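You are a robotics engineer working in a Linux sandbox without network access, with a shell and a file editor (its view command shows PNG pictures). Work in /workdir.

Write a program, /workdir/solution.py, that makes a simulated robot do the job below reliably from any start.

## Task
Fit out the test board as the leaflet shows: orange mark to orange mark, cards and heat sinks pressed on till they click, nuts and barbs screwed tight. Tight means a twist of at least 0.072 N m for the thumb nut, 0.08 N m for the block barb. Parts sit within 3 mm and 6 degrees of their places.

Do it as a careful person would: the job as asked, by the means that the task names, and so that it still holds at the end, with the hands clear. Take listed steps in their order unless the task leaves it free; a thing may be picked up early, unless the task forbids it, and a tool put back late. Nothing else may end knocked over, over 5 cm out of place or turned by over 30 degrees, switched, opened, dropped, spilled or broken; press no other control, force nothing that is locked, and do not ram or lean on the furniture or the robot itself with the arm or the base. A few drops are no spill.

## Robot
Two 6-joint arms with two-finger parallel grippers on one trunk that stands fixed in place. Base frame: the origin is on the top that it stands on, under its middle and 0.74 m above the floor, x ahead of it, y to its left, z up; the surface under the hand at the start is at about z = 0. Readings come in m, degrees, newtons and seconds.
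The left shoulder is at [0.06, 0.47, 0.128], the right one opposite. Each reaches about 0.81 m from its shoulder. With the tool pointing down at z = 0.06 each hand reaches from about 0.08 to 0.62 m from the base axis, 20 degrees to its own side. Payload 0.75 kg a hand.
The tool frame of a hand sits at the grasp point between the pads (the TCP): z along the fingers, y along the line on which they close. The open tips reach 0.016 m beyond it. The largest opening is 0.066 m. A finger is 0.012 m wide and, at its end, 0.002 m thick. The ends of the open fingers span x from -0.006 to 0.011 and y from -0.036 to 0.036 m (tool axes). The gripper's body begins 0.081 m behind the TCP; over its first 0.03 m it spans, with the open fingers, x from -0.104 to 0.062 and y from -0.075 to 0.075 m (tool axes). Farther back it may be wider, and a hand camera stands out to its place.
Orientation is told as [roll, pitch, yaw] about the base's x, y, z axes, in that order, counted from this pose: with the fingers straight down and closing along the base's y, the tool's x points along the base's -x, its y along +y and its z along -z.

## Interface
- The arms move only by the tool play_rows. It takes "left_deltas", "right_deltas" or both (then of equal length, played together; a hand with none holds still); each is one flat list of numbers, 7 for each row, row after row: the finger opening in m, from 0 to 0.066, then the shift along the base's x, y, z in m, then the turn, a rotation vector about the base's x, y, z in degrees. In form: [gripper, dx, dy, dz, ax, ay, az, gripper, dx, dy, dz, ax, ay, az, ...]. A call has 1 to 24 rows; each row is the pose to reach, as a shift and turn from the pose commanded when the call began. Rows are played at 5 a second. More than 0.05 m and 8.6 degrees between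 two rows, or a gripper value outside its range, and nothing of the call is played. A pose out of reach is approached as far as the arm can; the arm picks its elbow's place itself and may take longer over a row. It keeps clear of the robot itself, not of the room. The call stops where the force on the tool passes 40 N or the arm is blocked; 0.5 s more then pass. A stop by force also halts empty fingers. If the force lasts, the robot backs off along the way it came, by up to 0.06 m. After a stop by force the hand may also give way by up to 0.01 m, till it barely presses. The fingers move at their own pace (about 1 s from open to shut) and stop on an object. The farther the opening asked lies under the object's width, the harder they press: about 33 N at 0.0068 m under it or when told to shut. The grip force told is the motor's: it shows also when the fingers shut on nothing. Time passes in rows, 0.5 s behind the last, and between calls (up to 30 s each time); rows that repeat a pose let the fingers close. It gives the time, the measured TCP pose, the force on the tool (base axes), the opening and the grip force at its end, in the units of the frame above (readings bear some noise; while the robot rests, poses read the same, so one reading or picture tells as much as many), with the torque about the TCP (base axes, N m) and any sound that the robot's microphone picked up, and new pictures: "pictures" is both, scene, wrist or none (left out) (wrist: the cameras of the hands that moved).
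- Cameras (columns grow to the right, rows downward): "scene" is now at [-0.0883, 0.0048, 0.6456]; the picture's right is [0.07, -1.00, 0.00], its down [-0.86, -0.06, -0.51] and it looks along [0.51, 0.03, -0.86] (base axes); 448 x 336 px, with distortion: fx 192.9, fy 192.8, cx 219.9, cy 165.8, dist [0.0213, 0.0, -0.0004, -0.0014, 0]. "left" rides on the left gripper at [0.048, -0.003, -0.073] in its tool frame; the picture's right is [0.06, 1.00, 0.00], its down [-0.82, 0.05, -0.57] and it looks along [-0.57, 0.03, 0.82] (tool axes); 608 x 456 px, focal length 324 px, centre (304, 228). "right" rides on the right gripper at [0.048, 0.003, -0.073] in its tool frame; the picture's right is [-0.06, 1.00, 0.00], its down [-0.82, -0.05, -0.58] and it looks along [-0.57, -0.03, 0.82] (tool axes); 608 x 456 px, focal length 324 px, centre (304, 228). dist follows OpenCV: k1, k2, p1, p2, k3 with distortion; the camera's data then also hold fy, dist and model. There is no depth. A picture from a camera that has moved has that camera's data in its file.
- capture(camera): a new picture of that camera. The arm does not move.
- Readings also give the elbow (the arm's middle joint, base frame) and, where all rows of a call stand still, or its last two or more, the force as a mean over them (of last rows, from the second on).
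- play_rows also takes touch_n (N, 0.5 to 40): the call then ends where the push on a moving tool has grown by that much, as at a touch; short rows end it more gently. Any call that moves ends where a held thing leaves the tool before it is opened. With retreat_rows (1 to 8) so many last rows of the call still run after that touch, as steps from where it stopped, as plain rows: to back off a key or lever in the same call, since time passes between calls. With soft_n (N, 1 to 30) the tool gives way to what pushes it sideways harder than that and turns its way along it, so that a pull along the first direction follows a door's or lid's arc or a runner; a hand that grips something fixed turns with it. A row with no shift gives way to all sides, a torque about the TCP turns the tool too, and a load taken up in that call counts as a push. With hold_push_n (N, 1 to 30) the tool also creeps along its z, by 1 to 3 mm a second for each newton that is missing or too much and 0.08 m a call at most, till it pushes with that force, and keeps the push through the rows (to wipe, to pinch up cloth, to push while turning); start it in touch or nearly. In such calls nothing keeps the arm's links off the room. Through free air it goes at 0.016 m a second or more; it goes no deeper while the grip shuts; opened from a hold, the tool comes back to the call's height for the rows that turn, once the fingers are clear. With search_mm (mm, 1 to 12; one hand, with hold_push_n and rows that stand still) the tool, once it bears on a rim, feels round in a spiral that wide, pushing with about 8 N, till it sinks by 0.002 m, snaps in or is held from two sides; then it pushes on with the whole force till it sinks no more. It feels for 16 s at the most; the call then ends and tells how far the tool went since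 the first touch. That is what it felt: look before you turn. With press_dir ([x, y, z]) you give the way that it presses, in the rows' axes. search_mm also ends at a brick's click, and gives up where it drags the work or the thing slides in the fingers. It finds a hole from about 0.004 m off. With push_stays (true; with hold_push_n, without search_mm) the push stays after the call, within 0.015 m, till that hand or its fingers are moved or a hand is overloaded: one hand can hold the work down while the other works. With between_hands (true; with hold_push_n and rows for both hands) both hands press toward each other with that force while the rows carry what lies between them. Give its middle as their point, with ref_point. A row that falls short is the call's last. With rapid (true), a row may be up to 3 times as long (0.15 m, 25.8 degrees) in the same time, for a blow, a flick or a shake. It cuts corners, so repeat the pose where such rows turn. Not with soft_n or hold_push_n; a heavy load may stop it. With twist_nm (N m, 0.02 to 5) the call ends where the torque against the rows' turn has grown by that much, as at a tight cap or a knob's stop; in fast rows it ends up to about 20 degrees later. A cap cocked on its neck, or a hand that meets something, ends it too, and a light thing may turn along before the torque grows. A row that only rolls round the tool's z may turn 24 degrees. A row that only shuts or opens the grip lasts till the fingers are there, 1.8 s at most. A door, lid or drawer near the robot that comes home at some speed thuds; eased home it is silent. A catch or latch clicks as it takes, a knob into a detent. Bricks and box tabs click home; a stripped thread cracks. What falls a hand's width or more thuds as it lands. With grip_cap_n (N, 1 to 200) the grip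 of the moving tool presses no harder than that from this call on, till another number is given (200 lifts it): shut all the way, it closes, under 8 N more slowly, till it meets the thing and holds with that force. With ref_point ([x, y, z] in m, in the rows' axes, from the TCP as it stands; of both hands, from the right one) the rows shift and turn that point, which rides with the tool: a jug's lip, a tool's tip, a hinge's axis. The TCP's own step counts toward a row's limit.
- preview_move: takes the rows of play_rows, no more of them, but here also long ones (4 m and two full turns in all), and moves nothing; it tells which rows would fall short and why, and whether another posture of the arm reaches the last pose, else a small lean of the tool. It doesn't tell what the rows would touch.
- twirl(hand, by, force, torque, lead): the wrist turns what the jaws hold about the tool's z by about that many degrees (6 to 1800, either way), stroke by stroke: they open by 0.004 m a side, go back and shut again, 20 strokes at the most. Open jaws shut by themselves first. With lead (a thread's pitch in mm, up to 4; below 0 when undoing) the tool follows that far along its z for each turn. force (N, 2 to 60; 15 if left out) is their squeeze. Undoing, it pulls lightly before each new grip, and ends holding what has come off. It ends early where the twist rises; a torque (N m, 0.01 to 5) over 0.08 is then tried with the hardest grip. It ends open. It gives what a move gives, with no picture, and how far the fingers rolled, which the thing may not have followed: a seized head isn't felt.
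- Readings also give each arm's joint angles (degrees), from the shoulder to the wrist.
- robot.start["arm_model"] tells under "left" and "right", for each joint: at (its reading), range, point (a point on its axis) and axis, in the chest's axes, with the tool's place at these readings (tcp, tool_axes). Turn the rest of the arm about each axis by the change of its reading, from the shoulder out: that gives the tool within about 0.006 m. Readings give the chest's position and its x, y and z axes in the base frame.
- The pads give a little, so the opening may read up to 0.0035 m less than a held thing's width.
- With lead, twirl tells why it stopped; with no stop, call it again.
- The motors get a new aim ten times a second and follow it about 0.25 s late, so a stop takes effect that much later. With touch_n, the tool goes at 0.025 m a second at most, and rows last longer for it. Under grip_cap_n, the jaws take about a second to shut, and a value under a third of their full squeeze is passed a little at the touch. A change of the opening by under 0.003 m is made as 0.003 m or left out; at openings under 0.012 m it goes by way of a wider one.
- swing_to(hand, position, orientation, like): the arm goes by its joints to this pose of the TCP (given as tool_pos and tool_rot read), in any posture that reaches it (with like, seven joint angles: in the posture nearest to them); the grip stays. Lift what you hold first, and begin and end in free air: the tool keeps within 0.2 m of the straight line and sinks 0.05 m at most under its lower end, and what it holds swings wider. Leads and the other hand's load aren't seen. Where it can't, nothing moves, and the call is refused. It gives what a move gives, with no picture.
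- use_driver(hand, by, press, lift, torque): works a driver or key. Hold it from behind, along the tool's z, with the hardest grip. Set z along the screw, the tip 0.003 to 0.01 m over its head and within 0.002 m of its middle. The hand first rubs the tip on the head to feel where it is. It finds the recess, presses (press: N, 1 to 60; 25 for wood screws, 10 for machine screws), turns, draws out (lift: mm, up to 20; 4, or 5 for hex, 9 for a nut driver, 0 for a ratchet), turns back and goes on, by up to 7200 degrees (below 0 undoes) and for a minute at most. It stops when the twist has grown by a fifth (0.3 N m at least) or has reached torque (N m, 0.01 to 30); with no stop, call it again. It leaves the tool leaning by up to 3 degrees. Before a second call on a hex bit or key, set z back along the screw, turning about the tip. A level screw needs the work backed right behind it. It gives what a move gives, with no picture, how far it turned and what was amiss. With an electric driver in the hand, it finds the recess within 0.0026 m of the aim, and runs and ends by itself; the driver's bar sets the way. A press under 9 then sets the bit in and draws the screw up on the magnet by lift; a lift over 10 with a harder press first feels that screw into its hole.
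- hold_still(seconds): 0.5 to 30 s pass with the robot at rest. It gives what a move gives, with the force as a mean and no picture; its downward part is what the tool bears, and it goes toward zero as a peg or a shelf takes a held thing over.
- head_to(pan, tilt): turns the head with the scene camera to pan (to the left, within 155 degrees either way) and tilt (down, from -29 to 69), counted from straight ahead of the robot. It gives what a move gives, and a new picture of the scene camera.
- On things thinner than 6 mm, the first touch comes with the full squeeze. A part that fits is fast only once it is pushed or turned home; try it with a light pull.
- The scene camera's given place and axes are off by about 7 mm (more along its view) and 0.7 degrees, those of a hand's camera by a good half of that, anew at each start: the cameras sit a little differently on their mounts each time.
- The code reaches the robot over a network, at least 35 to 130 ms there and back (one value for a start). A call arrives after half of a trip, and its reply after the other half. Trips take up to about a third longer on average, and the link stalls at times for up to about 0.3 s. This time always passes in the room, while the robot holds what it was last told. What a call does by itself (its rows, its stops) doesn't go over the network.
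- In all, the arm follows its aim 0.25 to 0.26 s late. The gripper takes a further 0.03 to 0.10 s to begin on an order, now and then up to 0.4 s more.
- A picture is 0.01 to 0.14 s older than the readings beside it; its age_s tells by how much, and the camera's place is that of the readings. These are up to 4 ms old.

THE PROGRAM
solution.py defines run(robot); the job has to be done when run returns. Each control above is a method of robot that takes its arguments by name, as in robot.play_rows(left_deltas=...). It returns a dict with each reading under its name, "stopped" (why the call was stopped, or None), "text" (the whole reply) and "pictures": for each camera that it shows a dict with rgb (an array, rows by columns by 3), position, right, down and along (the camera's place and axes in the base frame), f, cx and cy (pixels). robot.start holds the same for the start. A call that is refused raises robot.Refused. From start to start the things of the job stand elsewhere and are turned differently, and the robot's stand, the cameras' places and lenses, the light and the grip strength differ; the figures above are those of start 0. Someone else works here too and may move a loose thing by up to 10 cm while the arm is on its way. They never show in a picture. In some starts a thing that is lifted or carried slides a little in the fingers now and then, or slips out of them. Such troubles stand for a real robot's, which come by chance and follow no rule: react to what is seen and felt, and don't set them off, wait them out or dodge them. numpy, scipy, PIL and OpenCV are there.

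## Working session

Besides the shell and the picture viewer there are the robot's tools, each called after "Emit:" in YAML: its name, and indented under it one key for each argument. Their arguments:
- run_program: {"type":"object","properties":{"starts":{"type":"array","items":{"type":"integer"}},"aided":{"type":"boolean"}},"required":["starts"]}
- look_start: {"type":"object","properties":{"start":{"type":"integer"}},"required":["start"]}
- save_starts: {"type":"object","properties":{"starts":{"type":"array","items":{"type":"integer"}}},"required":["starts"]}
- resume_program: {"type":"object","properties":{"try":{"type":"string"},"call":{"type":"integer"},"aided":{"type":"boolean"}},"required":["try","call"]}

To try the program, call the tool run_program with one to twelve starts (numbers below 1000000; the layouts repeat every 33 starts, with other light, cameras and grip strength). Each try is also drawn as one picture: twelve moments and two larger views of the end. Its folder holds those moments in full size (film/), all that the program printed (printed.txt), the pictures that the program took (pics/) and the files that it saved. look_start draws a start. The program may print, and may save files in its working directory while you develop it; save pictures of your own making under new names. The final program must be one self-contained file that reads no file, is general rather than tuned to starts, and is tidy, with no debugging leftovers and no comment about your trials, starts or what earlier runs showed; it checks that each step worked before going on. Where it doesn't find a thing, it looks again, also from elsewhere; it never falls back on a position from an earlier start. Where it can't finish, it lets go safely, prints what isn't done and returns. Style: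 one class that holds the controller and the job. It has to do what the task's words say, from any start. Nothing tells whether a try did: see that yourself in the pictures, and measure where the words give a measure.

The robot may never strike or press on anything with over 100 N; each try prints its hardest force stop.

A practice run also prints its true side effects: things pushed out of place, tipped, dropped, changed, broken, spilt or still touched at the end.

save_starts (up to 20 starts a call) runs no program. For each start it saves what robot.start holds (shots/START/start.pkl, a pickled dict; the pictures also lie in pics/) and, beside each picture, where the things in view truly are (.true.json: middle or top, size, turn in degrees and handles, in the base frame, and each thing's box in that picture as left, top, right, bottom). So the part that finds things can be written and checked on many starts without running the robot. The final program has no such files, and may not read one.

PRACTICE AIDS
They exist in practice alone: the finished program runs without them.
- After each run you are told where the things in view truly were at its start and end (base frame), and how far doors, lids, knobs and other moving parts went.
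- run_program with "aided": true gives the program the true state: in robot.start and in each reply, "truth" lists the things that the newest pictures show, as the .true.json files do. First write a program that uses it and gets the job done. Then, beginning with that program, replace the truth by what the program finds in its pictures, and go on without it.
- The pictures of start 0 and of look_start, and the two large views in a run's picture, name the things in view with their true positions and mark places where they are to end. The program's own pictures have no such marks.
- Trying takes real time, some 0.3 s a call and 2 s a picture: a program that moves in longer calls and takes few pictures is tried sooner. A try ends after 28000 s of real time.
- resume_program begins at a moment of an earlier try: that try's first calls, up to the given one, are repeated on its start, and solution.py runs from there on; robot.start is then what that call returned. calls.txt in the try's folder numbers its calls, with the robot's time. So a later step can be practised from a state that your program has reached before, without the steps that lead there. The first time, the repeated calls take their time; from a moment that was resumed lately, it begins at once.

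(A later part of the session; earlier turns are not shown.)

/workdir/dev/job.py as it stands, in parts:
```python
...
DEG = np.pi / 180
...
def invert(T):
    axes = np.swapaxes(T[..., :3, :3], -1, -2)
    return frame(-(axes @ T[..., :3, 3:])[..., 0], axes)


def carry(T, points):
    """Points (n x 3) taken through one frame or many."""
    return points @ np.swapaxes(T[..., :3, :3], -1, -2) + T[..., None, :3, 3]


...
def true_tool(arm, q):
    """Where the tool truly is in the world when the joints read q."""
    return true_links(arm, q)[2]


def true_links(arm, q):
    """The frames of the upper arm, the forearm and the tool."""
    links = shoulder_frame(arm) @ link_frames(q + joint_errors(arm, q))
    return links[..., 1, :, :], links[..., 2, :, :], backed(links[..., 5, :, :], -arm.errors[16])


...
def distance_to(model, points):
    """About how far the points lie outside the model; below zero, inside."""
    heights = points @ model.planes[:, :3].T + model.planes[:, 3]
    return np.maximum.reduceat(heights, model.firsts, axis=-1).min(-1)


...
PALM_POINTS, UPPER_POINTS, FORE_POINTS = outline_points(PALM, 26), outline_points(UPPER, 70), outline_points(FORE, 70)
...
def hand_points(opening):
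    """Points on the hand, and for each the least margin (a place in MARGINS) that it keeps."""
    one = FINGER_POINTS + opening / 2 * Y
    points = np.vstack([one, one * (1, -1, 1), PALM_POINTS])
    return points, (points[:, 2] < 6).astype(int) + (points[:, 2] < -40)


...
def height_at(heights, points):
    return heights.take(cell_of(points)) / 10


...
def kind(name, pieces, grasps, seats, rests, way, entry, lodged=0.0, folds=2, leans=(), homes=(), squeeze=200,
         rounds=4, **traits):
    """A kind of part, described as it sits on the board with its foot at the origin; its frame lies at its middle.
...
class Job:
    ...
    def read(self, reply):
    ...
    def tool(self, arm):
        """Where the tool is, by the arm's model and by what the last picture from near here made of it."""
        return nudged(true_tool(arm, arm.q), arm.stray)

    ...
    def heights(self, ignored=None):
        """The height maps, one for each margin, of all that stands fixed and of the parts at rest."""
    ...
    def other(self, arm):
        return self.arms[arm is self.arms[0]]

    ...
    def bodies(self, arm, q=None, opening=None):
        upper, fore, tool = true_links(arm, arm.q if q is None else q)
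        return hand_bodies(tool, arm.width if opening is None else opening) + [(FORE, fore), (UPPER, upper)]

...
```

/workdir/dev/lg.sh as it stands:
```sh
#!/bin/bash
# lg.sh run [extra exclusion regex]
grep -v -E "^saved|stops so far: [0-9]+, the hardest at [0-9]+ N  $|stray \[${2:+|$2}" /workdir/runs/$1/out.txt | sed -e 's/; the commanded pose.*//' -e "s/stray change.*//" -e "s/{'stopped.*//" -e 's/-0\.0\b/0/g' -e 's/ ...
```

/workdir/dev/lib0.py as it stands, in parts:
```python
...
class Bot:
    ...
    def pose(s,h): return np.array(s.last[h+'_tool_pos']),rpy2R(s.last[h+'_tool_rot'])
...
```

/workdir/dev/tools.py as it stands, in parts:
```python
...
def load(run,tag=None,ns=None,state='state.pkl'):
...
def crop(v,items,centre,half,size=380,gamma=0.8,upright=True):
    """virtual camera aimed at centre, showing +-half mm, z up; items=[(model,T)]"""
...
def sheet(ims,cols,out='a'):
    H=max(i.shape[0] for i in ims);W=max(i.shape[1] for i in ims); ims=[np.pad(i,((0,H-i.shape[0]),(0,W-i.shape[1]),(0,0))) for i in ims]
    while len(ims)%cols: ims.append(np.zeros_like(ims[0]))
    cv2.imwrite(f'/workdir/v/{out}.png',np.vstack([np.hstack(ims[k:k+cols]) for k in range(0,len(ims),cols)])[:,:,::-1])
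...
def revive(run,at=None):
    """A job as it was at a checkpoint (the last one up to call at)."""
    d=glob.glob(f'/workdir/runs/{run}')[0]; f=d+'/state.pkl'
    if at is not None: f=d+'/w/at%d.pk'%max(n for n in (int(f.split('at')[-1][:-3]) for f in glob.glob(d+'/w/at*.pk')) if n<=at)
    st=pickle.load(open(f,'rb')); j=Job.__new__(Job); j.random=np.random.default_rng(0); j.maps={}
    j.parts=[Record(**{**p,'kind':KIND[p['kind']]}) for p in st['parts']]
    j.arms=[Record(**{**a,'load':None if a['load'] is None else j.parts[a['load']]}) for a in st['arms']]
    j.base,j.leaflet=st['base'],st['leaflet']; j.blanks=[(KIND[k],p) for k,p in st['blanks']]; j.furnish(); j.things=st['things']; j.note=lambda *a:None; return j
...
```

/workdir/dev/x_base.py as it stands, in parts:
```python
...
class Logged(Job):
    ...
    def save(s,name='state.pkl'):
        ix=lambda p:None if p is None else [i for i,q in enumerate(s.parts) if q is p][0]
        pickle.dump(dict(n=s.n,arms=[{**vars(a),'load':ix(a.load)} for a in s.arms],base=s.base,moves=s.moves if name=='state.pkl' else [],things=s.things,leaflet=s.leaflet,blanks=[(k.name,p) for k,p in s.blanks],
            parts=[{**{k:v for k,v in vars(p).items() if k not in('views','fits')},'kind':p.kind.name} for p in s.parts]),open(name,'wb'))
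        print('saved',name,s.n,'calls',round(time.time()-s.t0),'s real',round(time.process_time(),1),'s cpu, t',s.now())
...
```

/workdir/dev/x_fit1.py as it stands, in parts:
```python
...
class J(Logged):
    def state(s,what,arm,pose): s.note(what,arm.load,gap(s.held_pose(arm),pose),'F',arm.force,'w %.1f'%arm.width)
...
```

```bash
cd /workdir && cat dev/mv.py; python3 dev/mv.py 027_start23 1120 1131; python3 dev/mv.py 027_start23 1357 1366; grep -n '^1120\|^112[1-9]\|^11[34][0-9] ' runs/027_start23/out.txt | cut -c1-150
```

```text
import sys; sys.path.insert(0,'/workdir/dev')
from tools import *
st=pickle.load(open(f'/workdir/runs/{sys.argv[1]}/state.pkl','rb')); a,b=int(sys.argv[2]),int(sys.argv[3])
for n,name,q0,l0,rows,q1,l1,F,ok,o in st['moves']:
    if a<=n<=b: print(n,len(rows),'want',((rows[-1]-q0)/DEG).round(2),'got',((q1-q0)/DEG).round(2),'aim-q',((l1-q1)/DEG).round(2),'dz %.1f'%(forward(q1)[2,3]-forward(q0)[2,3]),F[:3],ok,{k:v for k,v in o.items() if v})
1120 14 want [  0.     0.     0.     0.     0.   299.38] got [ -0.2    0.01  -0.01   0.02   0.11 299.32] aim-q [ 0.22 -0.71 -0.4  -0.02 -0.15  0.22] dz 0.0 [-1.3  1.  -0.7] True {'twist_nm': 0.06}
1121 1 want [0. 0. 0. 0. 0. 0.] got [ 0.04 -0.03 -0.01  0.06 -0.04  0.12] aim-q [-0.03 -0.68 -0.4  -0.06 -0.01 -0.07] dz 0.2 [ 1.2 -1.1  0.2] True {}
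1122 14 want [   0.      0.      0.      0.      0.   -300.05] got [  -0.      0.01   -0.05   -0.12    0.14 -299.49] aim-q [ 0.02 -0.72 -0.36  0.11 -0.18 -0.63] dz 0.2 [-1.2  1.2 -2.3] True {}
1123 3 want [ 0.    0.    0.    0.42 -0.25 -0.12] got [-0.   -0.05  0.01  0.1  -0.04 -0.35] aim-q [ 0.01 -0.66 -0.42  0.32 -0.26  0.18] dz 0.2 [ 0.   0.4 -1.2] True {}
1124 3 want [ 0.    0.    0.    0.33 -0.22  0.2 ] got [ 0.01  0.01 -0.04  0.11  0.01  0.35] aim-q [ 0.   -0.71 -0.37  0.28 -0.31 -0.16] dz 0.1 [-1.2  0.4 -0.8] True {}
1125 1 want [0. 0. 0. 0. 0. 0.] got [-0.04  0.06 -0.07  0.2  -0.1  -0.14] aim-q [ 0.04 -0.77 -0.3   0.08 -0.22 -0.02] dz -0.1 [-0.1  0.3  0.5] True {'grip_cap_n': 12, 'touches': True}
1126 1 want [0. 0. 0. 0. 0. 0.] got [-0.01 -0.01  0.01 -0.   -0.   -0.01] aim-q [ 0.06 -0.76 -0.32  0.09 -0.22 -0.01] dz -0.0 [-0.1 -0.4  0.8] True {'touches': True}
1127 14 want [  0.     0.     0.     0.     0.   299.59] got [  0.66  -0.02  -0.46   0.3   -1.08 298.32] aim-q [-0.64 -0.68  0.05 -0.19  0.94  1.35] dz 2.2 [ 7.7 -8.6 -4. ] True {'twist_nm': 0.06}
1128 1 want [0. 0. 0. 0. 0. 0.] got [-0.14 -0.04  0.12  0.23  0.18  0.24] aim-q [ 0.15 -0.67 -0.53 -0.12 -0.32 -0.18] dz -0.4 [-1.5  1.4 -0.3] True {}
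1129 14 want [   0.      0.      0.      0.      0.   -298.98] got [   1.27   -0.85    1.74    0.72    3.06 -138.1 ] aim-q [0. 0. 0. 0. 0. 0.] dz -2.6 [-1.7  2.4  0. ] False {}
1131 3 want [-1.8  -0.16  0.   -1.24 -2.   -0.78] got [-1.82 -0.04 -0.12 -1.09 -2.1  -0.63] aim-q [ 0.03 -0.81 -0.29 -0.04 -0.03 -0.09] dz 0.7 [ 1.4 -2.2  0.3] True {}
1357 2 want [ 0.    0.74  0.62  0.19 -0.    0.  ] got [ 0.03  0.22  0.34  0.01 -0.65 -0.01] aim-q [-0.11  0.55  0.22  0.28  0.2  -0.31] dz -2.6 [-0.8 -1.2 13.6] True {'touches': True}
1358 2 want [0. 0. 0. 0. 0. 0.] got [ 0.02  0.06 -0.07 -0.05  0.1   0.04] aim-q [ 0.05 -0.57 -0.4   0.03 -0.07 -0.13] dz 0.0 [-3.6  1.   4.1] True {}
1359 2 want [0. 0. 0. 0. 0. 0.] got [0. 0. 0. 0. 0. 0.] aim-q [ 0.06 -0.51 -0.47 -0.02  0.03 -0.09] dz 0.0 [-3.1  0.9  2.2] True {}
1360 1 want [0. 0. 0. 0. 0. 0.] got [ 0.04 -0.03  0.04 -0.06 -0.14  0.08] aim-q [ 0.02 -0.49 -0.5   0.04  0.17 -0.17] dz -0.0 [-0.6 -0.3 -0.1] True {'touches': True}
1361 2 want [0. 0. 0. 0. 0. 0.] got [ 0.01  0.01 -0.02  0.    0.    0.01] aim-q [ 0.05 -0.53 -0.45 -0.02  0.03 -0.1 ] dz 0.0 [ 0.1 -0.6 -0.7] True {}
1362 6 want [ 0.14 -3.81 -3.45  0.21  7.4  -0.19] got [ 0.22 -3.63 -3.49  0.25  7.36 -0.32] aim-q [-0.02 -0.67 -0.46 -0.06  0.07  0.04] dz 34.3 [-0.8  0.5 -1.9] True {}
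1363 24 want [-80.44 -90.86  88.34 -69.29  35.14 -77.23] got [  3.8  -10.95  26.06 -16.84   2.43   9.4 ] aim-q [0. 0. 0. 0. 0. 0.] dz -89.9 [ 2.4  2.2 -2.8] False {}
1365 7 want [ 15.56  -6.45  -2.13 -19.44  12.29 -19.82] got [ 15.23  -6.28  -2.54 -19.48  12.39 -20.07] aim-q [ 0.37 -0.64 -0.12 -0.12 -0.04  0.19] dz 61.4 [ 2.1 -1.6 -0.7] True {}
1366 1 want [0. 0. 0. 0. 0. 0.] got [-0.06 -0.01  0.15  0.05 -0.21  0.02] aim-q [ 0.42 -0.63 -0.27 -0.17  0.17  0.17] dz -0.8 [ 2.9 -1.4  0. ] True {'touches': True}
513:1120 stroke True 299.32 0.07 [-0.1 -0.1  0. ] [-1.3  1.  -0.7] 16.30 -2.12  
514:1122 regrip [-1.4 -0.2 0.0 | 0.5 0.8 -0.0]  
515:1127 stroke True 298.32 -0.51 [ 0.1 -0.1  0.1] [ 7.7 -8.6 -4. ] 13.80 0.78  
517:1129 regrip [2.4 20.5 0.0 | 3.3 1.2 0.0]  
519:1135 stroke False 81.33 -0.67 [-0.1 -0.1 -0. ] [0.  3.5 0.3] 15.50 -1.14  
520:1138 regrip [3.1 4.8 0.1 | -0.1 -0.6 -0.0]  
522:1142 tighten False 3.00 [-0.2  0.  -0.1] [-1.4  1.1  0.4] 15.60  
```

```bash
cd /workdir && cat > dev/hit.py <<'E'
from tools import *
run,n=sys.argv[1],int(sys.argv[2]); j=revive(run,n); st=pickle.load(open(f'/workdir/runs/{run}/state.pkl','rb'))
for m in st['moves']:
    if m[0]<n: [a for a in j.arms if a.name==m[1]][0].q=m[5]
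    if m[0]==n: mv=m
arm=[a for a in j.arms if a.name==mv[1]][0]; o=j.other(arm); H=j.heights()[0]
print('other tool',true_tool(o,o.q)[:3,3].round(),'leaflet',None if j.leaflet is None else j.leaflet[:3,3].round())
for k,q in enumerate(np.vstack([mv[2],mv[4][:9],mv[5]])):
    up,fo,T=true_links(arm,q); P=np.vstack([carry(T,hand_points(66)[0]),carry(fo,FORE_POINTS),carry(up,UPPER_POINTS)]); c=P[:,2]-height_at(H,P); i=c.argmin()
    d=np.min([distance_to(m,carry(invert(B),P)) for m,B in j.bodies(o)],0)
    print(k,(q/DEG).round(),'tcp',T[:3,3].round(),'z',T[:3,2].round(1),'clear %.0f at'%c[i],P[i].round(),(invert(T)@np.r_[P[i],1])[:3].round(),'other %.0f'%d.min(),P[d.argmin()].round())
E
cd dev; python3 hit.py 027_start23 1363
```

```text
other tool [ 4. 79. 88.] leaflet [322.  -6.   0.]
0 [55. 66. 26. 69. 55. 77.] tcp [ 42. -30. 128.] z [-0.3  0.9 -0.3] clear 47 at [ -41. -506.  153.] [   4. -266. -404.] other 34 [ 60.  -1. 143.]
1 [58. 54. 44. 59. 55. 82.] tcp [  6. -54. 123.] z [-0.4  0.8 -0.5] clear 65 at [ 42. -35. 129.] [-6. 40. -0.] other 28 [ 28. -24. 136.]
2 [60. 46. 53. 49. 59. 86.] tcp [-31. -84. 126.] z [-0.4  0.7 -0.6] clear 82 at [-64. -99. 112.] [  2. -37.  11.] other 53 [-15. -49. 130.]
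3 [62. 39. 60. 40. 64. 91.] tcp [ -62. -120.  132.] z [-0.4  0.6 -0.7] clear 108 at [ -90. -135.  114.] [ -2. -33.  16.] other 87 [-49. -83. 131.]
4 [65. 33. 65. 30. 70. 95.] tcp [ -85. -161.  141.] z [-0.4  0.4 -0.8] clear 123 at [-112. -182.  124.] [ -2. -35.  16.] other 126 [ -24. -121.  220.]
5 [67. 27. 69. 21. 77. 99.] tcp [ -99. -204.  155.] z [-0.3  0.2 -0.9] clear 135 at [ -83. -175.  140.] [-2. 33. 16.] other 154 [ -48. -149.  231.]
6 [63. 23. 73. 19. 78. 95.] tcp [ -70. -235.  164.] z [-0.3  0.2 -0.9] clear 134 at [ -54. -206.  149.] [-2. 33. 16.] other 184 [ -22. -178.  242.]
7 [58. 20. 76. 18. 79. 90.] tcp [ -38. -267.  172.] z [-0.2  0.2 -0.9] clear 134 at [-180. -664.  223.] [ -83. -402. -107.] other 216 [   8. -211.  252.]
8 [53. 16. 80. 17. 79. 84.] tcp [  -9. -303.  180.] z [-0.2  0.2 -0.9] clear 138 at [-180. -674.  226.] [ -43. -398.  -96.] other 232 [  33. -247.  262.]
9 [48. 13. 83. 16. 80. 78.] tcp [  16. -341.  189.] z [-0.2  0.2 -1. ] clear 141 at [-183. -683.  229.] [  -3. -389.  -84.] other 253 [  54. -285.  272.]
10 [59. 55. 52. 52. 58. 87.] tcp [-24. -83.  38.] z [-0.4  0.7 -0.6] clear 4 at [-56. -99.  26.] [ -3. -37.  10.] other 75 [ 35. -72.  95.]
```

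```bash
cd /workdir && X='other|arrived|settled|closed|regrip|spiral|doubtful False|aimed|dipped|lowered|press '; echo 8; dev/lg.sh 027_start8 "$X" | awk '/===== mounting spring t 664/{f=1} f' | head -8 | cut -c1-170;  dev/lg.sh 027_start8 "$X" | awk '/===== narrow/{f=1} f' | head -12 | cut -c1-170; echo 11;  dev/lg.sh 027_start11 "other|spiral|press |doubtful False" | awk '/===== narrow/{f=1} /===== mounting spring t 667/{f=0} f' | grep -v ' grip \[' | head -48 | cut -c1-170; echo 20;  dev/lg.sh 027_start20 "$X" | awk '/===== proc/{f=1} /===== long/{f=0} f' | cut -c1-170
```

```text
8
===== mounting spring t 664.4
 494 examined 0.57 [0 0 0.2 | 0 0 0] inf left 0 mounting spring at [-91.8 -77.7 13.9] up [-0. 0. 1.] true [-92. -78. 14.] yaw -46.0 tilt 0 1.01 0.72 0.35
Setback: no grasp gets the mounting spring fitted.
 500 examined 0.57 [0 0 0.1 | 0 0 0] inf left 0 mounting spring at [-91.8 -77.7 13.9] up [-0. 0. 1.] true [-92. -78. 14.] yaw -46.0 tilt 0 0.98 0.52 0.36
Setback: no grasp gets the mounting spring fitted.
 506 examined 0.53 [0 0 0 | 0 0 0] inf left 0 mounting spring at [-91.9 -77.7 13.9] up [0. 0. 1.] true [-92. -78. 14.] yaw -46.0 tilt 0 0.96 0.55 0.34
Setback: no grasp gets the mounting spring fitted.
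 512 examined 0.46 [0 0 0 | 0 0 0] inf left 0 mounting spring at [-91.7 -77.6 13.9] up [-0. 0.01 1. ] true [-92. -78. 14.] yaw -46.0 tilt 0 0.85 0.47 0.29
===== narrow heat sink t 390.2
 278 examined 0.59 [0 0 -0.1 | 0 0 0] inf left 0 narrow heat sink at [-154.2 68. 6.9] up [ 1. 0. -0.01] true [-154. 68. 7.] yaw -33.0 tilt 90 1.13
 282 examined 0.51 [0 0 0.2 | 0 0 0] 10.55 left 240 block barb at [-182.1 -13.1 9.7] up [-1. 0. 0.] true [-182. -13. 10.] yaw 1.0 tilt 90 0.43 0.51 0.95
 take block barb left 240 lean 38 w 19.6 fits False
 285 stand-off [0 0.1 0.3 | 0.8 -0.8 0.3] 0.52 
 291 grip [-0.1 -0.1 -0.7 | 0.3 1.0 0.7] 0.48 [0.2 -0.1 -1.5 | 0.3 1.1 0.7] False 
 293 grip [-0.1 0.1 -0.1 | -0.3 -0.7 -0.2] 0.49 [0.1 0.1 -1.7 | -0.1 0.4 0.4] False 
 295 put [0 0 0.1 | -0.1 0.1 0] 
 304 examined 0.59 [0 0 0 | 0 0 0] inf left 0 narrow heat sink at [-154.2 67.8 6.9] up [ 1. 0. -0.01] true [-154. 68. 7.] yaw -33.0 tilt 90 1.10
Setback: no grasp gets the narrow heat sink fitted.
 310 examined 0.53 [0 0 -0.3 | 0 0 0] inf left 0 narrow heat sink at [-154.3 68. 7.1] up [1. 0. 0.] true [-154. 68. 7.] yaw -33.0 tilt 90 1.12
Setback: no grasp gets the narrow heat sink fitted.
11
===== narrow heat sink t 427.8
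 289 examined 0.48 [0 0 -0.2 | 0 0 0] 5.18 left 37 narrow heat sink at [-209.3 235.3 7. ] up [ 1. -0. 0.] true [-209. 235. 7.] yaw 45.0 tilt 90 1.00
 take narrow heat sink left 37 lean 45 w 48 fits False
 292 stand-off [0.2 0.1 -0.4 | -0.1 0 0] 0.45 
 294 arrived [-8.8 10.5 -6.5 | 2.7 1.8 -0.8] 
Setback: the fingers do not get around the narrow heat sink.
 302 examined 0.47 [0 0 -0.5 | 0 0 0] 5.26 left 37 narrow heat sink at [-209.4 235.4 7.1] up [ 1. -0. 0.01] true [-209. 235. 7.] yaw 45.0 tilt 90 0.99
 take narrow heat sink left 37 lean 45 w 48 fits False
 305 stand-off [0.2 0.1 -0.2 | 0 0.1 0] 0.47 
 307 arrived [-7.6 9.7 -5.6 | 2.4 1.8 -0.9] 
Setback: the fingers do not get around the narrow heat sink.
 315 examined 0.50 [0 0 0 | 0 0 0] 5.30 left 41 narrow heat sink at [-209.2 235.2 7. ] up [ 1. -0. -0.] true [-209. 235. 7.] yaw 45.0 tilt 90 1.06
 take narrow heat sink left 41 lean 38 w 48 fits False
 318 stand-off [-0.1 0.1 -0.5 | -0.3 -0.3 -0.4] 0.49 
 320 arrived [1.1 -0.8 -0.5 | -0.3 -0.2 0.1] 
 321 settled [0.7 -0.5 0.1 | 0 0 0] 
 323 closed -1.20 31.00 
 329 put [0.3 -2.0 0.6 | -0.4 0 -0.1] 
 338 examined 0.61 [0 0 0 | 0 0 0] 0.14 left 0 narrow heat sink at [208.3 353.9 10.2] up [-0. 0.01 1. ] true [208. 354. 10.] yaw 13.0 tilt 0 1.17
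 take narrow heat sink left 0 lean 0 w 14 fits True
 341 stand-off [0 0 0 | 0.4 -0.6 0] 0.74 
 343 arrived [-0.7 0.7 -0.7 | 0.1 0.1 -0.1] 
 344 settled [0.2 0.2 -0.7 | -0.1 -0.2 0] 
 346 closed -1.20 31.10 
 356 aimed [0.8 -0.8 10.7 | 0.3 0.1 0.1] 
 357 dipped [0.5 -0.1 1.9 | 1.1 0.4 0.1] [-1.8 2.5 1.5] 
 359 lodged 2.01 
 366 play_rows heard: snap 
 377 verified [-0.1 -0.1 0.7 | 0 -0.7 -0.1] 0.61 proud 0.77 narrow heat sink at [-68.1 -0.1 27.2] up [0.01 0. 1. ] true [-68. 0. 27.] yaw -90.0 tilt 0 
===== water block t 542.7
 382 examined 0.46 [0 0 -0.3 | 0 0 0] 0.03 right 0 water block at [ 118.7 -216.7 13.9] up [-0. 0. 1.] true [ 119. -217. 14.] yaw 84.0 tilt 0 0.97
 take water block right 0 lean 0 w 52.2 fits True
 385 stand-off [0.1 0 0.5 | -0.3 -0.2 -0.1] 0.44 
 387 arrived [-0.7 -0.3 -0.3 | 0.1 0.1 0] 
 387 settled [-0.7 -0.3 -0.3 | 0.1 0.1 0] 
 389 closed 1.40 31.00 
 396 aimed [0.2 -0.2 29.4 | -0.1 -0.1 -0.1] 
 397 dipped [-0.3 0.5 21.2 | -0.5 0.4 0] [-4.3 -7.7 -3.2] 
 398 lowered [0 1.0 0.5 | -0.3 0 0] [0. 1.7 6.6] 
 399 lodged 0.29 
 409 verified [-0.2 -0.1 0.3 | -0.2 0.1 0] 0.46 proud 0.56 water block at [-0.2 -0.1 36. ] up [0. 0. 1.] true [ 0. 0. 36.] yaw 90.0 tilt 0 
===== mounting spring t 586.0
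 415 examined 0.41 [0 0 0 | 0 0 0] 0.02 right 15 mounting spring at [-90.3 -98.2 14.7] up [-0.29 -0. 0.96] true [ -88. -100. 14.] yaw 83.0 tilt 0 0.76 0.43 0.32
 take mounting spring right 15 lean 17 w 12 fits True
 418 stand-off [0.8 0.1 0 | -0.6 -4.3 -0.7] 0.37 
 420 arrived [0.2 -0.2 -0.5 | 0 -0.1 0.2] 
 420 settled [0.2 -0.2 -0.5 | 0 -0.1 0.2] 
 422 closed -1.50 31.20 
20
===== processor t 260.8
 157 examined 0.64 [0 0 0 | 0 0 0] inf left 0 graphics card at [ 32.4 139.3 15.4] up [ 0.85 -0. 0.52] 1.03
 161 examined 0.61 [0 0 0 | 0 0 0] inf left 0 memory stick at [ -7.7 187. 22. ] up [-0. 0. 1.] true [ -8. 251. 22.] yaw -90.0 tilt 0 1.23
 165 examined 0.56 [0 0 -0.4 | 0 0 0] inf left 0 memory stick at [ -8.2 219.2 22.2] up [-0. -0.01 1. ] true [ -8. 251. 22.] yaw -90.0 tilt 0 1.22
Setback: no grasp gets the graphics card fitted.
 171 examined 0.58 [0 0 0 | 0 0 0] inf left 0 graphics card at [ 32.6 139.7 14.8] up [ 0.86 -0. 0.51] 0.98
 175 examined 0.59 [0 0 0.2 | 0 0 0] inf left 0 memory stick at [ -7.6 187.1 22.2] up [-0. 0.01 1. ] true [ -8. 251. 22.] yaw -90.0 tilt 0 1.20
 179 examined 0.59 [0 0 -0.4 | 0 0 0] inf left 0 memory stick at [ -8.6 219. 22.6] up [ 0.01 -0. 1. ] true [ -8. 251. 22.] yaw -90.0 tilt 0 1.21
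Setback: no grasp gets the graphics card fitted.
 185 examined 0.60 [0 0 0 | 0 0 0] inf left 0 graphics card at [ 32.5 139.7 15. ] up [ 0.86 -0. 0.51] 1.02
 189 examined 0.57 [0 0 0 | 0 0 0] inf left 0 memory stick at [ -7.6 189.9 22.4] up [-0. 0.16 0.99] true [ -8. 251. 22.] yaw -90.0 tilt 0 1.21
 193 examined 0.56 [0 0 0 | 0 0 0] inf left 0 memory stick at [ -8.6 222. 22.3] up [ 0. -0.16 0.99] true [ -8. 251. 22.] yaw -90.0 tilt 0 1.20
Setback: no grasp gets the graphics card fitted.
 200 examined 0.72 [0 0 0 | 0 0 0] 0.05 right 0 processor at [ -58.9 -232.5 12.2] up [ 0.28 -0.01 0.96] true [ -59. -233. 13.] yaw 3.0 tilt 16 1.25
 take processor right 0 lean 16 w 32.2 fits True
 203 stand-off [0 -0.1 0.6 | -0.1 -0.7 -0.2] 0.74 
 209 grip [0.5 0 -0.4 | -0.2 -0.1 -0.1] 0.65 [1.0 0 -0.7 | -0.2 0 -0.1] False 
 210 play_rows stopped in row 5 (right hand): the held thing left the tool
Setback: stopped in row 5 (right hand): the held thing left the tool
 219 not found processor at [ -19.3 -135.4 14.7] up [0.11 0.12 0.99] true [ -34. -175. 6.] yaw -23.0 tilt 0 0.47
Setback: the processor is not where it was.
 search processor [ -19. -135. 15.]
 281 doubtful True thumb nut at [ 99.3 -112.3 37.8] up [-1. 0. 0.] true [ 14. -162. 8.] yaw 93.0 tilt 0 0.60 0.72 0.26
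 286 not found thumb nut at [ 99.3 -112.3 37.8] up [-1. 0. 0.] true [ 14. -162. 8.] yaw 93.0 tilt 0 0.54 0.51 0.32
Setback: the thumb nut is not where it was.
 292 examined 0.76 [0 0 -0.3 | 0 0 0] 0.04 right 0 processor at [ -33.8 -174.7 6.1] up [ 0.01 -0. 1. ] true [ -34. -175. 6.] yaw -23.0 tilt 0 1.30
 take processor right 0 lean 0 w 32.2 fits True
 295 stand-off [0 0 0.5 | -0.3 0.5 0] 0.78 
 305 grip [-0.2 0 -0.2 | -0.4 0.1 0] 0.65 [-0.2 0 -0.2 | -0.4 0 0] False 
 307 grip [0 0 -0.1 | 0.3 -0.3 0.1] 0.53 [-0.2 0 -0.3 | -0.1 -0.3 0.1] False 
 309 grip [0.1 0 -0.1 | -0.1 -0.1 -0.1] 0.52 [-0.2 0 -0.4 | -0.2 -0.5 0] False 
 316 lodged -0.19 
 325 verified [0.2 0.2 0.2 | 0.3 -0.6 -0.1] 0.72 proud 0.54 processor at [ 0.2 0.2 20.1] up [0.01 0.01 1. ] true [ 0. 0. 20.] yaw -90.0 tilt 0 
```

```bash
cd /workdir && python3 - <<'E'
import pickle,glob,numpy as np,json
for d in sorted(glob.glob('runs/*/state.pkl')):
    st=pickle.load(open(d,'rb'))
    for k,t in st.get('things',{}).items():
        if k[0]=='graphics card' and 5<t['tilt']<85 or k[0]=='graphics card' and t['tilt']>95: print(d,t['centre'],t['yaw'],t['tilt'],t['foot_top_z'],st['base'][:2,3].round())
E
cat > dev/q1.py <<'E'
from tools import *
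ims=[]
for run in ('027_start20','027_start14'):
    L=open(f'/workdir/runs/{run}/out.txt').read().split('\n'); n=[int(l.split()[0]) for l in L if 'examined' in l and 'graphics' in l][0]
    V,st=load(run,ns=range(n-6,n+1)); j=revive(run,n+60); p=[p for p in j.parts if p.kind.name=='graphics card'][0]
    for v in V[-2:]: ims.append(crop(v,[(p.kind.model,p.pose)],p.pose[:3,3],95,520))
sheet(ims,2)
E
cd dev && python3 q1.py
cd /workdir; python3 - <<'E'
from PIL import Image
ims=[]
for n in (3,13,14,16,17,19,20,25,32,11):
    ims.append(Image.open(f'shots/{n}/pics/000_left.png').resize((380,285)))
W=Image.new('RGB',(380*4,285*3))
for k,i in enumerate(ims): W.paste(i,(k%4*380,k//4*285))
W.save('v/b.png')
E
```

```text
runs/013_start13/state.pkl [0.179, 0.118, 0.01] 79.0 83 [-0.002, 0.023] [-301.  -21.]
runs/013_start3/state.pkl [0.432, 0.155, 0.017] -114.0 80 [-0.003, 0.036] [-250.  -25.]
runs/013_start30/state.pkl [0.132, 0.17, 0.01] 92.0 84 [-0.002, 0.022] [-250.   24.]
runs/014_start10/state.pkl [0.223, -0.003, 0.269] -10.0 59 [0.188, 0.349] [-298.  -78.]
runs/014_start4/state.pkl [0.418, 0.282, 0.045] -93.0 7 [0.012, 0.078] [-309.  -26.]
runs/024_start4/state.pkl [0.425, 0.284, 0.072] -91.0 7 [0.033, 0.112] [-309.  -26.]
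runs/024_start4/state.pkl [0.274, 0.051, 0.25] -10.0 42 [0.187, 0.312] [-309.  -26.]
runs/024_start4/state.pkl [0.388, 0.033, 0.259] 36.0 30 [0.213, 0.306] [-309.  -26.]
runs/024_start4/state.pkl [0.441, 0.056, 0.077] -90.0 6 [0.038, 0.116] [-309.  -26.]
runs/024_start4/state.pkl [0.429, 0.048, 0.057] -89.0 9 [0.014, 0.1] [-309.  -26.]
runs/024_start4/state.pkl [0.428, 0.048, 0.064] -89.0 9 [0.021, 0.107] [-309.  -26.]
runs/024_start4/state.pkl [0.431, 0.064, 0.059] -93.0 10 [0.014, 0.104] [-309.  -26.]
runs/024_start4/state.pkl [0.427, 0.062, 0.07] -91.0 11 [0.024, 0.115] [-309.  -26.]
runs/024_start4/state.pkl [0.446, 0.076, 0.085] -87.0 7 [0.045, 0.126] [-309.  -26.]
runs/024_start4/state.pkl [0.443, 0.076, 0.078] -87.0 6 [0.038, 0.118] [-309.  -26.]
runs/024_start4/state.pkl [0.415, 0.052, 0.028] -92.0 78 [0.013, 0.044] [-309.  -26.]
runs/024_start4/state.pkl [0.415, 0.052, 0.066] -92.0 78 [0.051, 0.081] [-309.  -26.]
runs/024_start4/state.pkl [0.361, 0.033, 0.309] -19.0 55 [0.252, 0.367] [-309.  -26.]
runs/027_start2/state.pkl [0.382, -0.029, 0.19] 93.0 67 [0.113, 0.266] [-296. -130.]
runs/027_start2/state.pkl [0.315, -0.022, 0.213] 48.0 30 [0.16, 0.266] [-296. -130.]
runs/027_start23/state.pkl [0.309, -0.011, 0.168] 26.0 40 [0.096, 0.241] [-295. -227.]
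```

View /workdir/v/a.png

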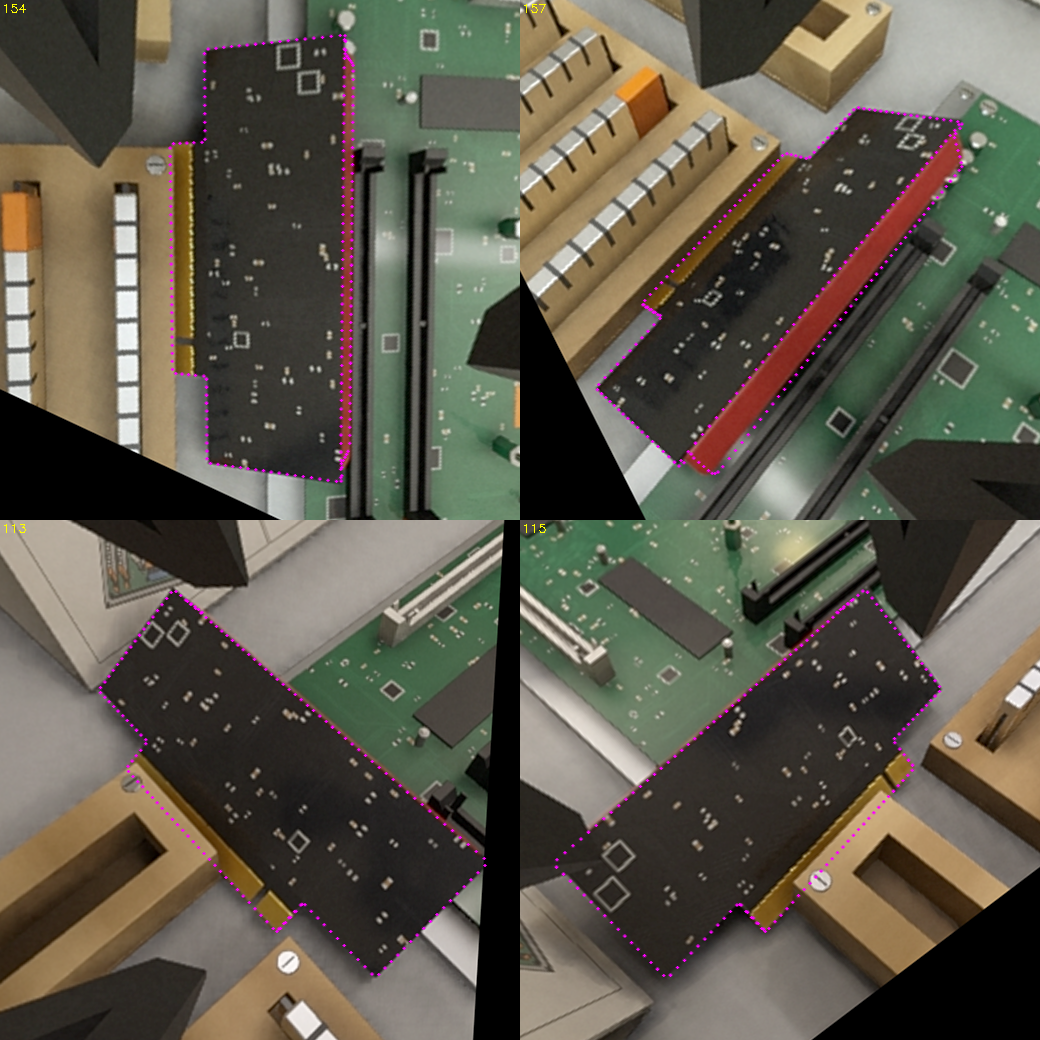

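View /workdir/v/b.png

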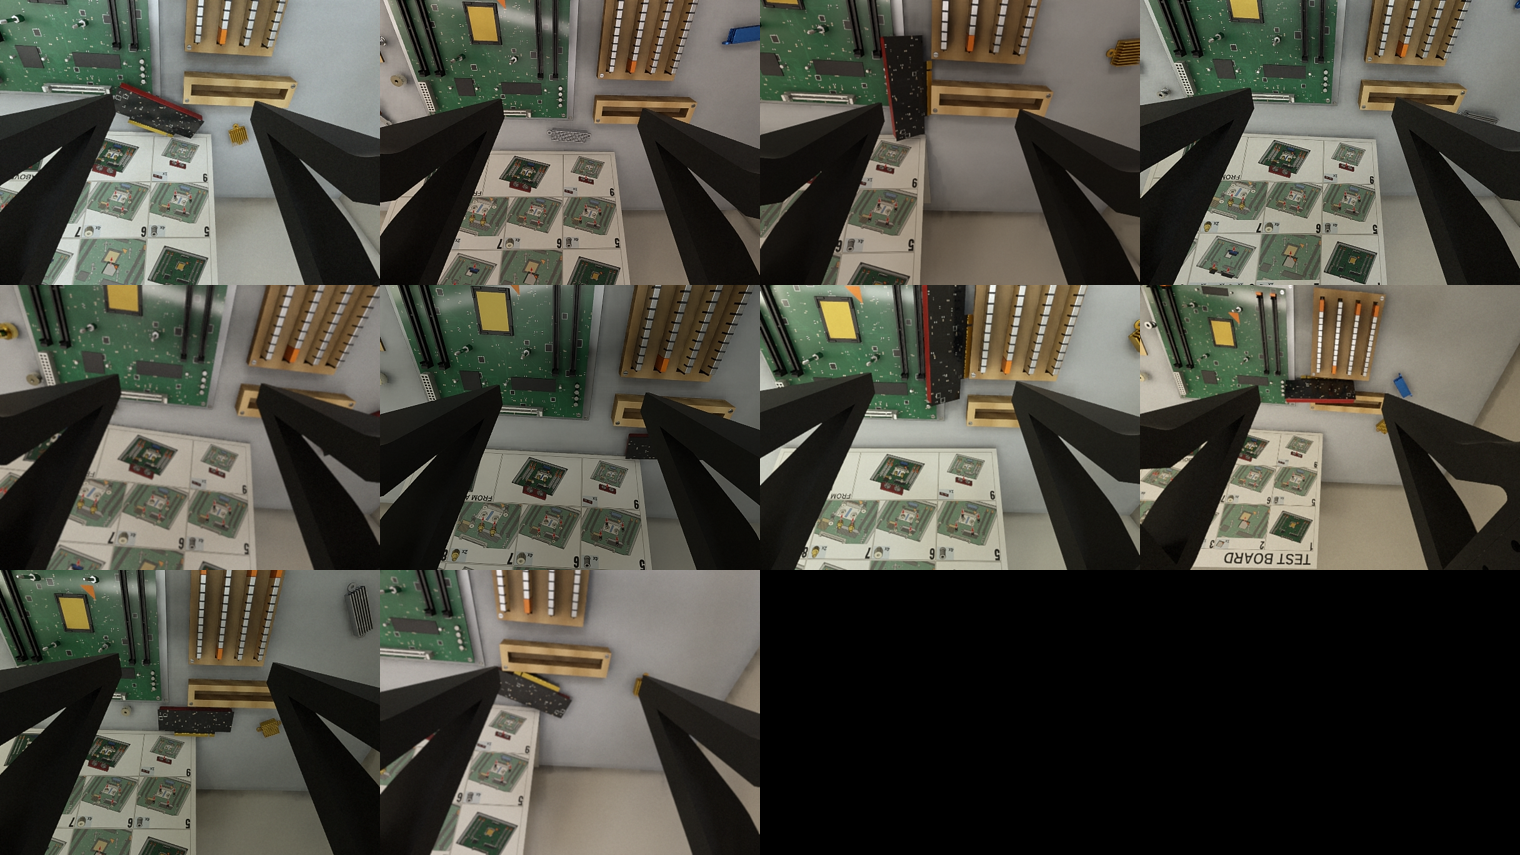

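```bash
cd /workdir && for s in 6 14 20; do echo $s; dev/lg.sh 027_start$s | awk '/===== narrow/{f=1} /===== water/{f=0} f' | grep 'examined\|take\|Setb' | sed 's/examined [^ ]* \[[^]]*\]//; s/true.*//; s/heat sink//' | awk '{printf "%s;", $0} END{print ""}' | cut -c1-1500; done; echo; dev/lg.sh 027_start2 | awk '/===== block barb/{f=1} /===== memory/{f=0} f' | grep 'examined\|take\|Setb\|not found\|doubtful T\|put ' | sed 's/examined [^ ]* \[[^]]*\]//; s/block barb//' | cut -c1-150
```

```text
6
 296  6.10 left 41 narrow  at [-196.6 83.8 7.2] up [ 1. 0.01 -0. ] ; take narrow  left 41 lean 38 w 48 fits False; 324  10.47 left 35 narrow  at [218.1 337. 7.4] up [-1. 0.01 0.03] ; take narrow  left 35 lean 36 w 48 fits False; 346  5.87 left 41 narrow  at [-146.6 40.6 7.2] up [1. 0. 0.01] ; take narrow  left 41 lean 37 w 48 fits False; 368  inf left 0 narrow  at [258.2 300.5 7. ] up [ 1. -0. 0.] ;Setback: no grasp gets the narrow  fitted.; 374  5.74 left 41 narrow  at [258.1 300.6 7.1] up [1. 0. 0.01] ; take narrow  left 41 lean 38 w 48 fits False; 396  5.55 left 41 narrow  at [243.7 334.3 7.2] up [1. 0. 0.02] ; take narrow  left 41 lean 37 w 48 fits False; 419  5.45 left 41 narrow  at [ 50.9 399. 7. ] up [ 1. 0. -0.01] ; take narrow  left 41 lean 38 w 48 fits False; 441  5.23 left 37 narrow  at [ 60.2 383.6 7.1] up [1. 0. 0.] ; take narrow  left 37 lean 45 w 48 fits False; 463  0.42 left 0 narrow  at [211.1 289.2 10.3] up [-0.01 0.01 1. ] ; take narrow  left 0 lean 1 w 14 fits True;
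14
 270  17.10 left 33 narrow  at [-158.8 259.2 7.3] up [-1. -0. 0.02] ; take narrow  left 33 lean 1 w 48 fits False; 292  inf left 0 narrow  at [220.4 302.1 7.1] up [ 1. 0.01 -0.02] ;Setback: no grasp gets the narrow  fitted.; 298  10.98 left 27 narrow  at [220.5 302. 6.8] up [-1. -0. -0.03] ; take narrow  left 27 lean 32 w 48 fits False; 321  inf left 0 narrow  at [ 65.7 386.3 6.9] up [ 1. 0. -0.02] ; 325  inf left 0 memory stick at [ -7.6 283.1 22.5] up [0.01 0.01 1. ] ;Setback: no grasp gets the narrow  fitted.; 331  inf left 0 narrow  at [ 65.7 386.2 6.9] up [ 1. -0. -0.02] ; 335  inf left 0 memory stick at [ -7.8 285.4 21.5] up [-0. 0.13 0.99] ;Setback: no grasp gets the narrow  fitted.; 341  inf left 0 narrow  at [ 65.3 386.3 7.1] up [1. 0. 0.] ; 345  inf left 0 memory stick at [ -7.5 283.3 22.2] up [0. 0.01 1. ] ;Setback: no grasp gets the narrow  fitted.; 351  inf left 0 narrow  at [ 65.6 386.3 7.3] up [ 1. 0.02 -0.01] ; 355  inf left 0 memory stick at [ -7.6 283.5 21.9] up [-0. 0.01 1. ] ;Setback: no grasp gets the narrow  fitted.; 361  inf left 0 narrow  at [ 65.6 386.1 7. ] up [ 1. -0. -0.01] ; 365  inf left 0 memory stick at [ -7.8 283.1 22.5] up [-0.01 0.01 1. ] ;Setback: no grasp gets the narrow  fitted.; 371  inf left 0 narrow  at [ 65.5 386.1 7.1] up [1. 0. 0.] ; 375  inf left 0 memory stick at [ -7.9 285.2 21.9] up [-0.01 0.12 0.99] ;Setback: no grasp gets the narrow  fitted.; 381  12.51 left 33 narrow  at [ 65.5 386.3 7.2] up [-1. -0.01 -0. ] ; take narrow  le
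20
 468  5.15 left 37 narrow  at [-82.2 415.1 7.1] up [ 1. -0. -0.] ; take narrow  left 37 lean 45 w 48 fits False; 491  11.33 left 32 narrow  at [ 52.2 404.5 6.7] up [-0.99 -0.02 -0.1 ] ; take narrow  left 32 lean 6 w 48 fits False; 513  5.21 left 38 narrow  at [-77.2 368.9 7. ] up [-1. -0. -0.] ; take narrow  left 38 lean 45 w 48 fits False; 537  5.16 left 36 narrow  at [251.9 291.7 7. ] up [ 1. 0. -0.01] ; take narrow  left 36 lean 45 w 48 fits False; 564  0.15 left 0 narrow  at [ 29.3 368.4 10. ] up [0.01 0. 1. ] ; take narrow  left 0 lean 0 w 14 fits True;

1022  11.06 right 144  at [ 167.3 -187.4 9.7] up [-1. 0. 0.] true [ 167. -188. 10.] yaw -35.0 tilt 90 0.44 0.45 0.78
 take  right 144 lean 0 w 19.6 fits False
1038 put [0.2 -0.3 -0.6 | 0.2 -0.1 0.1] 
1047 not found  at [ 91.6 -249.2 9.8] up [-1. 0. 0.] true [ 86. -254. 10.] yaw -133.0 tilt 90 0.43 0.59 0.46
Setback: the  is not where it was.
1064 doubtful True  at [ 85.9 -254.2 9.7] up [-1. -0. 0.] true [ 86. -254. 10.] yaw -133.0 tilt 90 0.44 0.46 0.86
1069  10.67 left 72  at [-138.9 -96.4 9.7] up [-1. 0. 0.] true [-139. -96. 10.] yaw -4.0 tilt 90 0.41 0.45 0.83
 take  left 72 lean 30 w 19.6 fits False
1083 put [-0.4 -1.5 -0.5 | -0.2 0.1 0.2] 
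1092  5.05 left 276  at [-251.2 138. 9.7] up [-1. 0. 0.] true [-251. 138. 10.] yaw 91.0 tilt 90 0.43 0.43 0.82
 take  left 276 lean 45 w 19.6 fits False
1105 put [1.4 0.6 -0.3 | 0 -0.3 0.3] 
1114  0.01 left 30  at [233.5 306.3 14.5] up [ 0.01 -0. 1. ] true [233. 307. 14.] yaw 81.0 tilt 0 0.39 0.58 1.00
 take  left 30 lean 0 w 19.6 fits True
1176  10.06 right 288  at [ 86. -254.4 9.7] up [-1. 0. 0.] true [ 86. -254. 10.] yaw -133.0 tilt 90 0.47 0.53 0.87
 take  right 288 lean 45 w 19.6 fits False
1192 put [0.3 1.5 0.5 | 0.3 0 -0.3] 
1201  4.58 left 302  at [-163.8 -48.9 14.5] up [-0. 0. 1.] true [-164. -49. 14.] yaw -91.0 tilt 0 0.41 0.66 1.07
 take  left 302 lean 20 w 19.6 fits False
1214 put [0 0 0 | 0 -0.4 -0.1] 
1223  0.00 left 34  at [129.6 394.9 14.5] up [-0.01 0.01 1. ] true [129. 395. 14.] yaw 121.0 tilt 0 0.46 0.50 1.03
 take  left 34 lean 1 w 19.6 fits True
```

```bash
cd /workdir && dev/lg.sh 027_start6 'other' | awk '/===== narrow/{f=1} /===== water/{f=0} f' | grep -v 'arrived\|stand-off\|examined' | head -42 | cut -c1-130; cat dev/g4.py; python3 dev/mv.py 027_start6 305 318 | cut -c1-220
```

```text
===== narrow heat sink t 421.4
 take narrow heat sink left 41 lean 38 w 48 fits False
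 307 settled [-0.7 0.3 -0.9 | 0.6 0.2 -0.3] 
 309 closed -1.20 33.00 
 311 grip [0.5 0 -0.1 | 1.1 5.2 1.3] 0.58 [-0.4 0 0.5 | 1.1 4.6 1.3] False 
 313 grip [-0.5 -0.1 2.4 | -0.8 0.5 -1.4] 0.56 [-0.9 -0.2 2.9 | 0.5 5.1 -0.1] False 
 315 put [0.2 -0.1 -2.9 | 0.2 0.1 0.2] 
 take narrow heat sink left 35 lean 36 w 48 fits False
 329 settled [-0.4 -0.2 0.9 | 0.2 0.1 -0.1] 
 331 closed -1.20 32.80 
 333 grip [-0.2 0 1.1 | 0.1 -1.6 0.3] 0.79 [-1.1 0 0.7 | 0.1 -1.6 0.3] False 
 335 grip [-0.1 0 0.2 | 0.2 0.2 0.2] 0.75 [-1.2 -0.1 0.9 | 0.3 -1.4 0.6] False 
 337 put [0.4 -1.7 0.6 | -0.2 0.4 0.3] 
 take narrow heat sink left 41 lean 37 w 48 fits False
 351 settled [-0.2 -0.5 -0.1 | 0 -0.2 0] 
 353 closed -1.20 32.90 
 355 grip [0.2 0 0.2 | 0 5.1 0.3] 0.58 [0.5 0 0.5 | 0 4.9 0.3] False 
 357 grip [0.1 0 0 | 0.1 0.1 0.1] 0.55 [0.5 0 0.5 | 0.1 5.1 0.4] False 
 359 put [-0.7 0.4 -2.6 | 0.1 0 -0.1] 
Setback: no grasp gets the narrow heat sink fitted.
 take narrow heat sink left 41 lean 38 w 48 fits False
 379 settled [0 -0.7 0.4 | 0 0.1 -0.1] 
 381 closed -0.80 32.60 
 383 grip [3.0 0.4 1.1 | 1.8 6.9 4.5] 0.56 [3.7 0.4 1.1 | 1.8 7.0 4.5] False 
 385 grip [0 -0.4 0 | 2.9 0.3 1.8] 0.54 [3.7 0 1.1 | 4.6 7.2 6.4] False 
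 387 put [-0.1 -0.5 -1.7 | 0.1 0.2 0.1] 
 take narrow heat sink left 41 lean 37 w 48 fits False
 402 settled [0.6 0 0.2 | 0.2 -0.1 -0.4] 
 404 closed -1.20 32.80 
 406 grip [1.2 -0.6 0 | -0.6 5.0 1.0] 0.67 [1.0 -0.6 -0.3 | -0.6 4.7 1.1] False 
 408 grip [0.1 0 -0.2 | 0.7 0 0.5] 0.66 [1.1 -0.6 -0.5 | 0.1 4.8 1.6] False 
 410 put [-1.3 -0.3 -1.9 | -0.1 0.2 -0.1] 
 take narrow heat sink left 41 lean 38 w 48 fits False
 424 settled [-0.4 -0.1 0.3 | -0.1 -0.1 0] 
 426 closed -1.20 32.40 
 428 grip [0.6 0.1 -0.3 | 2.8 5.1 2.2] 0.58 [1.1 0.1 -0.3 | 2.8 5.1 2.2] False 
 430 grip [0 -0.3 0 | 2.5 0 1.5] 0.59 [1.1 -0.2 -0.3 | 5.3 5.1 3.9] False 
 432 put [-0.2 0.6 -2.8 | 0 0 -0.2] 
 take narrow heat sink left 37 lean 45 w 48 fits False
 446 settled [-0.5 -0.2 -0.3 | 0 0 -0.2] 
 448 closed -1.20 33.80 
 450 grip [0.3 0 0.9 | -0.1 -0.2 0] 0.51 [0.4 0 1.5 | -0.1 -0.2 0] False 
from tools import *
# raw and overlaid in-hand pictures: g4.py RUN n...
V,st=load(sys.argv[1],ns=[int(n) for n in sys.argv[2:]]); ims=[]
for v in V:
    K=KIND[v.load[0]]; T=v.tool@v.load[2]
    im=cv2.resize((255*(v.rgb[:,204:404]/255.)**0.7).astype(np.uint8),None,fx=2,fy=2,interpolation=cv2.INTER_CUBIC); ims.append(im.copy())
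    P=carry(T,K.model.edges[vis(K.model,T,v),:3]); P=P[unhidden(v,P,v.blockers)]
    for p in (project(v,P)[0]-(204,0))*2+0.5: cv2.circle(im,(int(p[0]*4),int(p[1]*4)),5,(255,0,255),-1,cv2.LINE_AA,2)
    ims.append(im)
sheet(ims,4)
305 3 want [ 0.    0.    0.    1.41  0.   -1.29] got [0. 0. 0. 0. 0. 0.] aim-q [-0.07 -0.32 -0.29  1.23  0.03 -1.13] dz 0.0 [1.2 0.1 2.1] True {}
306 3 want [ 0.    0.    0.    1.41  0.   -1.29] got [-0.08 -0.02  0.03 -0.35 -0.12  0.28] aim-q [ 0.01 -0.3  -0.32  1.68  0.14 -1.5 ] dz -0.0 [ 1.3 -0.6  1.1] True {}
307 3 want [ 0.   -0.    0.    1.42  0.   -1.3 ] got [ 0.08  0.02 -0.03  0.35  0.12 -0.28] aim-q [-0.15 -0.34 -0.27  1.1  -0.09 -1.06] dz 0.0 [ 2.  -1.   1.6] True {}
308 1 want [0. 0. 0. 0. 0. 0.] got [ 0.06 -0.01  0.02  0.22  0.25  0.07] aim-q [-0.21 -0.33 -0.29  0.88 -0.34 -1.13] dz 0.2 [ 1.  -0.5  1. ] True {'grip_cap_n': 200, 'touches': True}
309 1 want [0. 0. 0. 0. 0. 0.] got [-0.05  0.01  0.02 -0.32 -0.07  0.2 ] aim-q [-0.16 -0.34 -0.31  1.19 -0.27 -1.33] dz -0.1 [ 0.2 -1.3  0.8] True {'touches': True}
310 7 want [  0.07  -8.13  -2.18  39.96   0.61 -41.17] got [  0.17  -7.69  -2.1   39.78   0.67 -40.89] aim-q [-0.18 -0.72 -0.45  0.28 -0.11 -0.42] dz 33.6 [-0.3 -0.6 -1.4] True {}
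312 22 want [ 60.41  34.24 -63.88  67.04  56.84  46.61] got [ 60.36  34.29 -63.86  67.2   56.91  46.24] aim-q [-0.04 -1.04 -0.56  0.04 -0.12  0.17] dz 12.7 [ 0.6 -0.2 -0.9] True {}
314 6 want [ 0.06  1.64  3.95 -0.33 -6.61  1.89] got [-0.03  1.74  3.81 -0.08 -6.6   1.57] aim-q [ 0.01 -1.11 -0.39 -0.08 -0.09  0.2 ] dz -33.5 [ 0.  -0.3 -0.1] True {}
315 5 want [ 0.09  0.42  0.58 -0.25 -0.98  0.32] got [-0.    0.57  0.41 -0.03 -0.84 -0.03] aim-q [ 0.18 -0.37  0.12 -0.22 -0.36  0.42] dz -6.7 [1.  0.2 2. ] True {'touches': True}
316 2 want [0. 0. 0. 0. 0. 0.] got [ 0.    0.01  0.02  0.15 -0.03 -0.15] aim-q [-0.07 -1.04 -0.51 -0.03 -0.04  0.09] dz -0.2 [-3.1  0.8 -1.7] True {}
317 1 want [0. 0. 0. 0. 0. 0.] got [-0.02 -0.03  0.01 -0.08 -0.05  0.01] aim-q [-0.05 -1.01 -0.52  0.05  0.01  0.08] dz 0.2 [-0.9 -0.7 -0.9] True {'touches': True}
318 2 want [0. 0. 0. 0. 0. 0.] got [ 0.   -0.01 -0.01  0.    0.01 -0.  ] aim-q [-0.06 -1.02 -0.48  0.12 -0.09 -0.06] dz 0.1 [-0.5  0.9 -0.8] True {}
```

```bash
cd /workdir/dev && python3 - <<'E'
from tools import *
V,st=load('027_start6',ns=[303,311,313,322,324,355,357,366,450,452]); ims=[]
for v in V:
    if v.load:
        K=KIND[v.load[0]]; T=v.tool@v.load[2]; ims.append(crop(v,[(K.model,T)],T[:3,3],50,380))
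    else:
        p=[T for n,T,s in v.parts if n=='narrow heat sink'][0]; ims.append(crop(v,[(KIND['narrow heat sink'].model,p)],p[:3,3],50,380))
sheet(ims,4)
E
```

```text
(no output)
```

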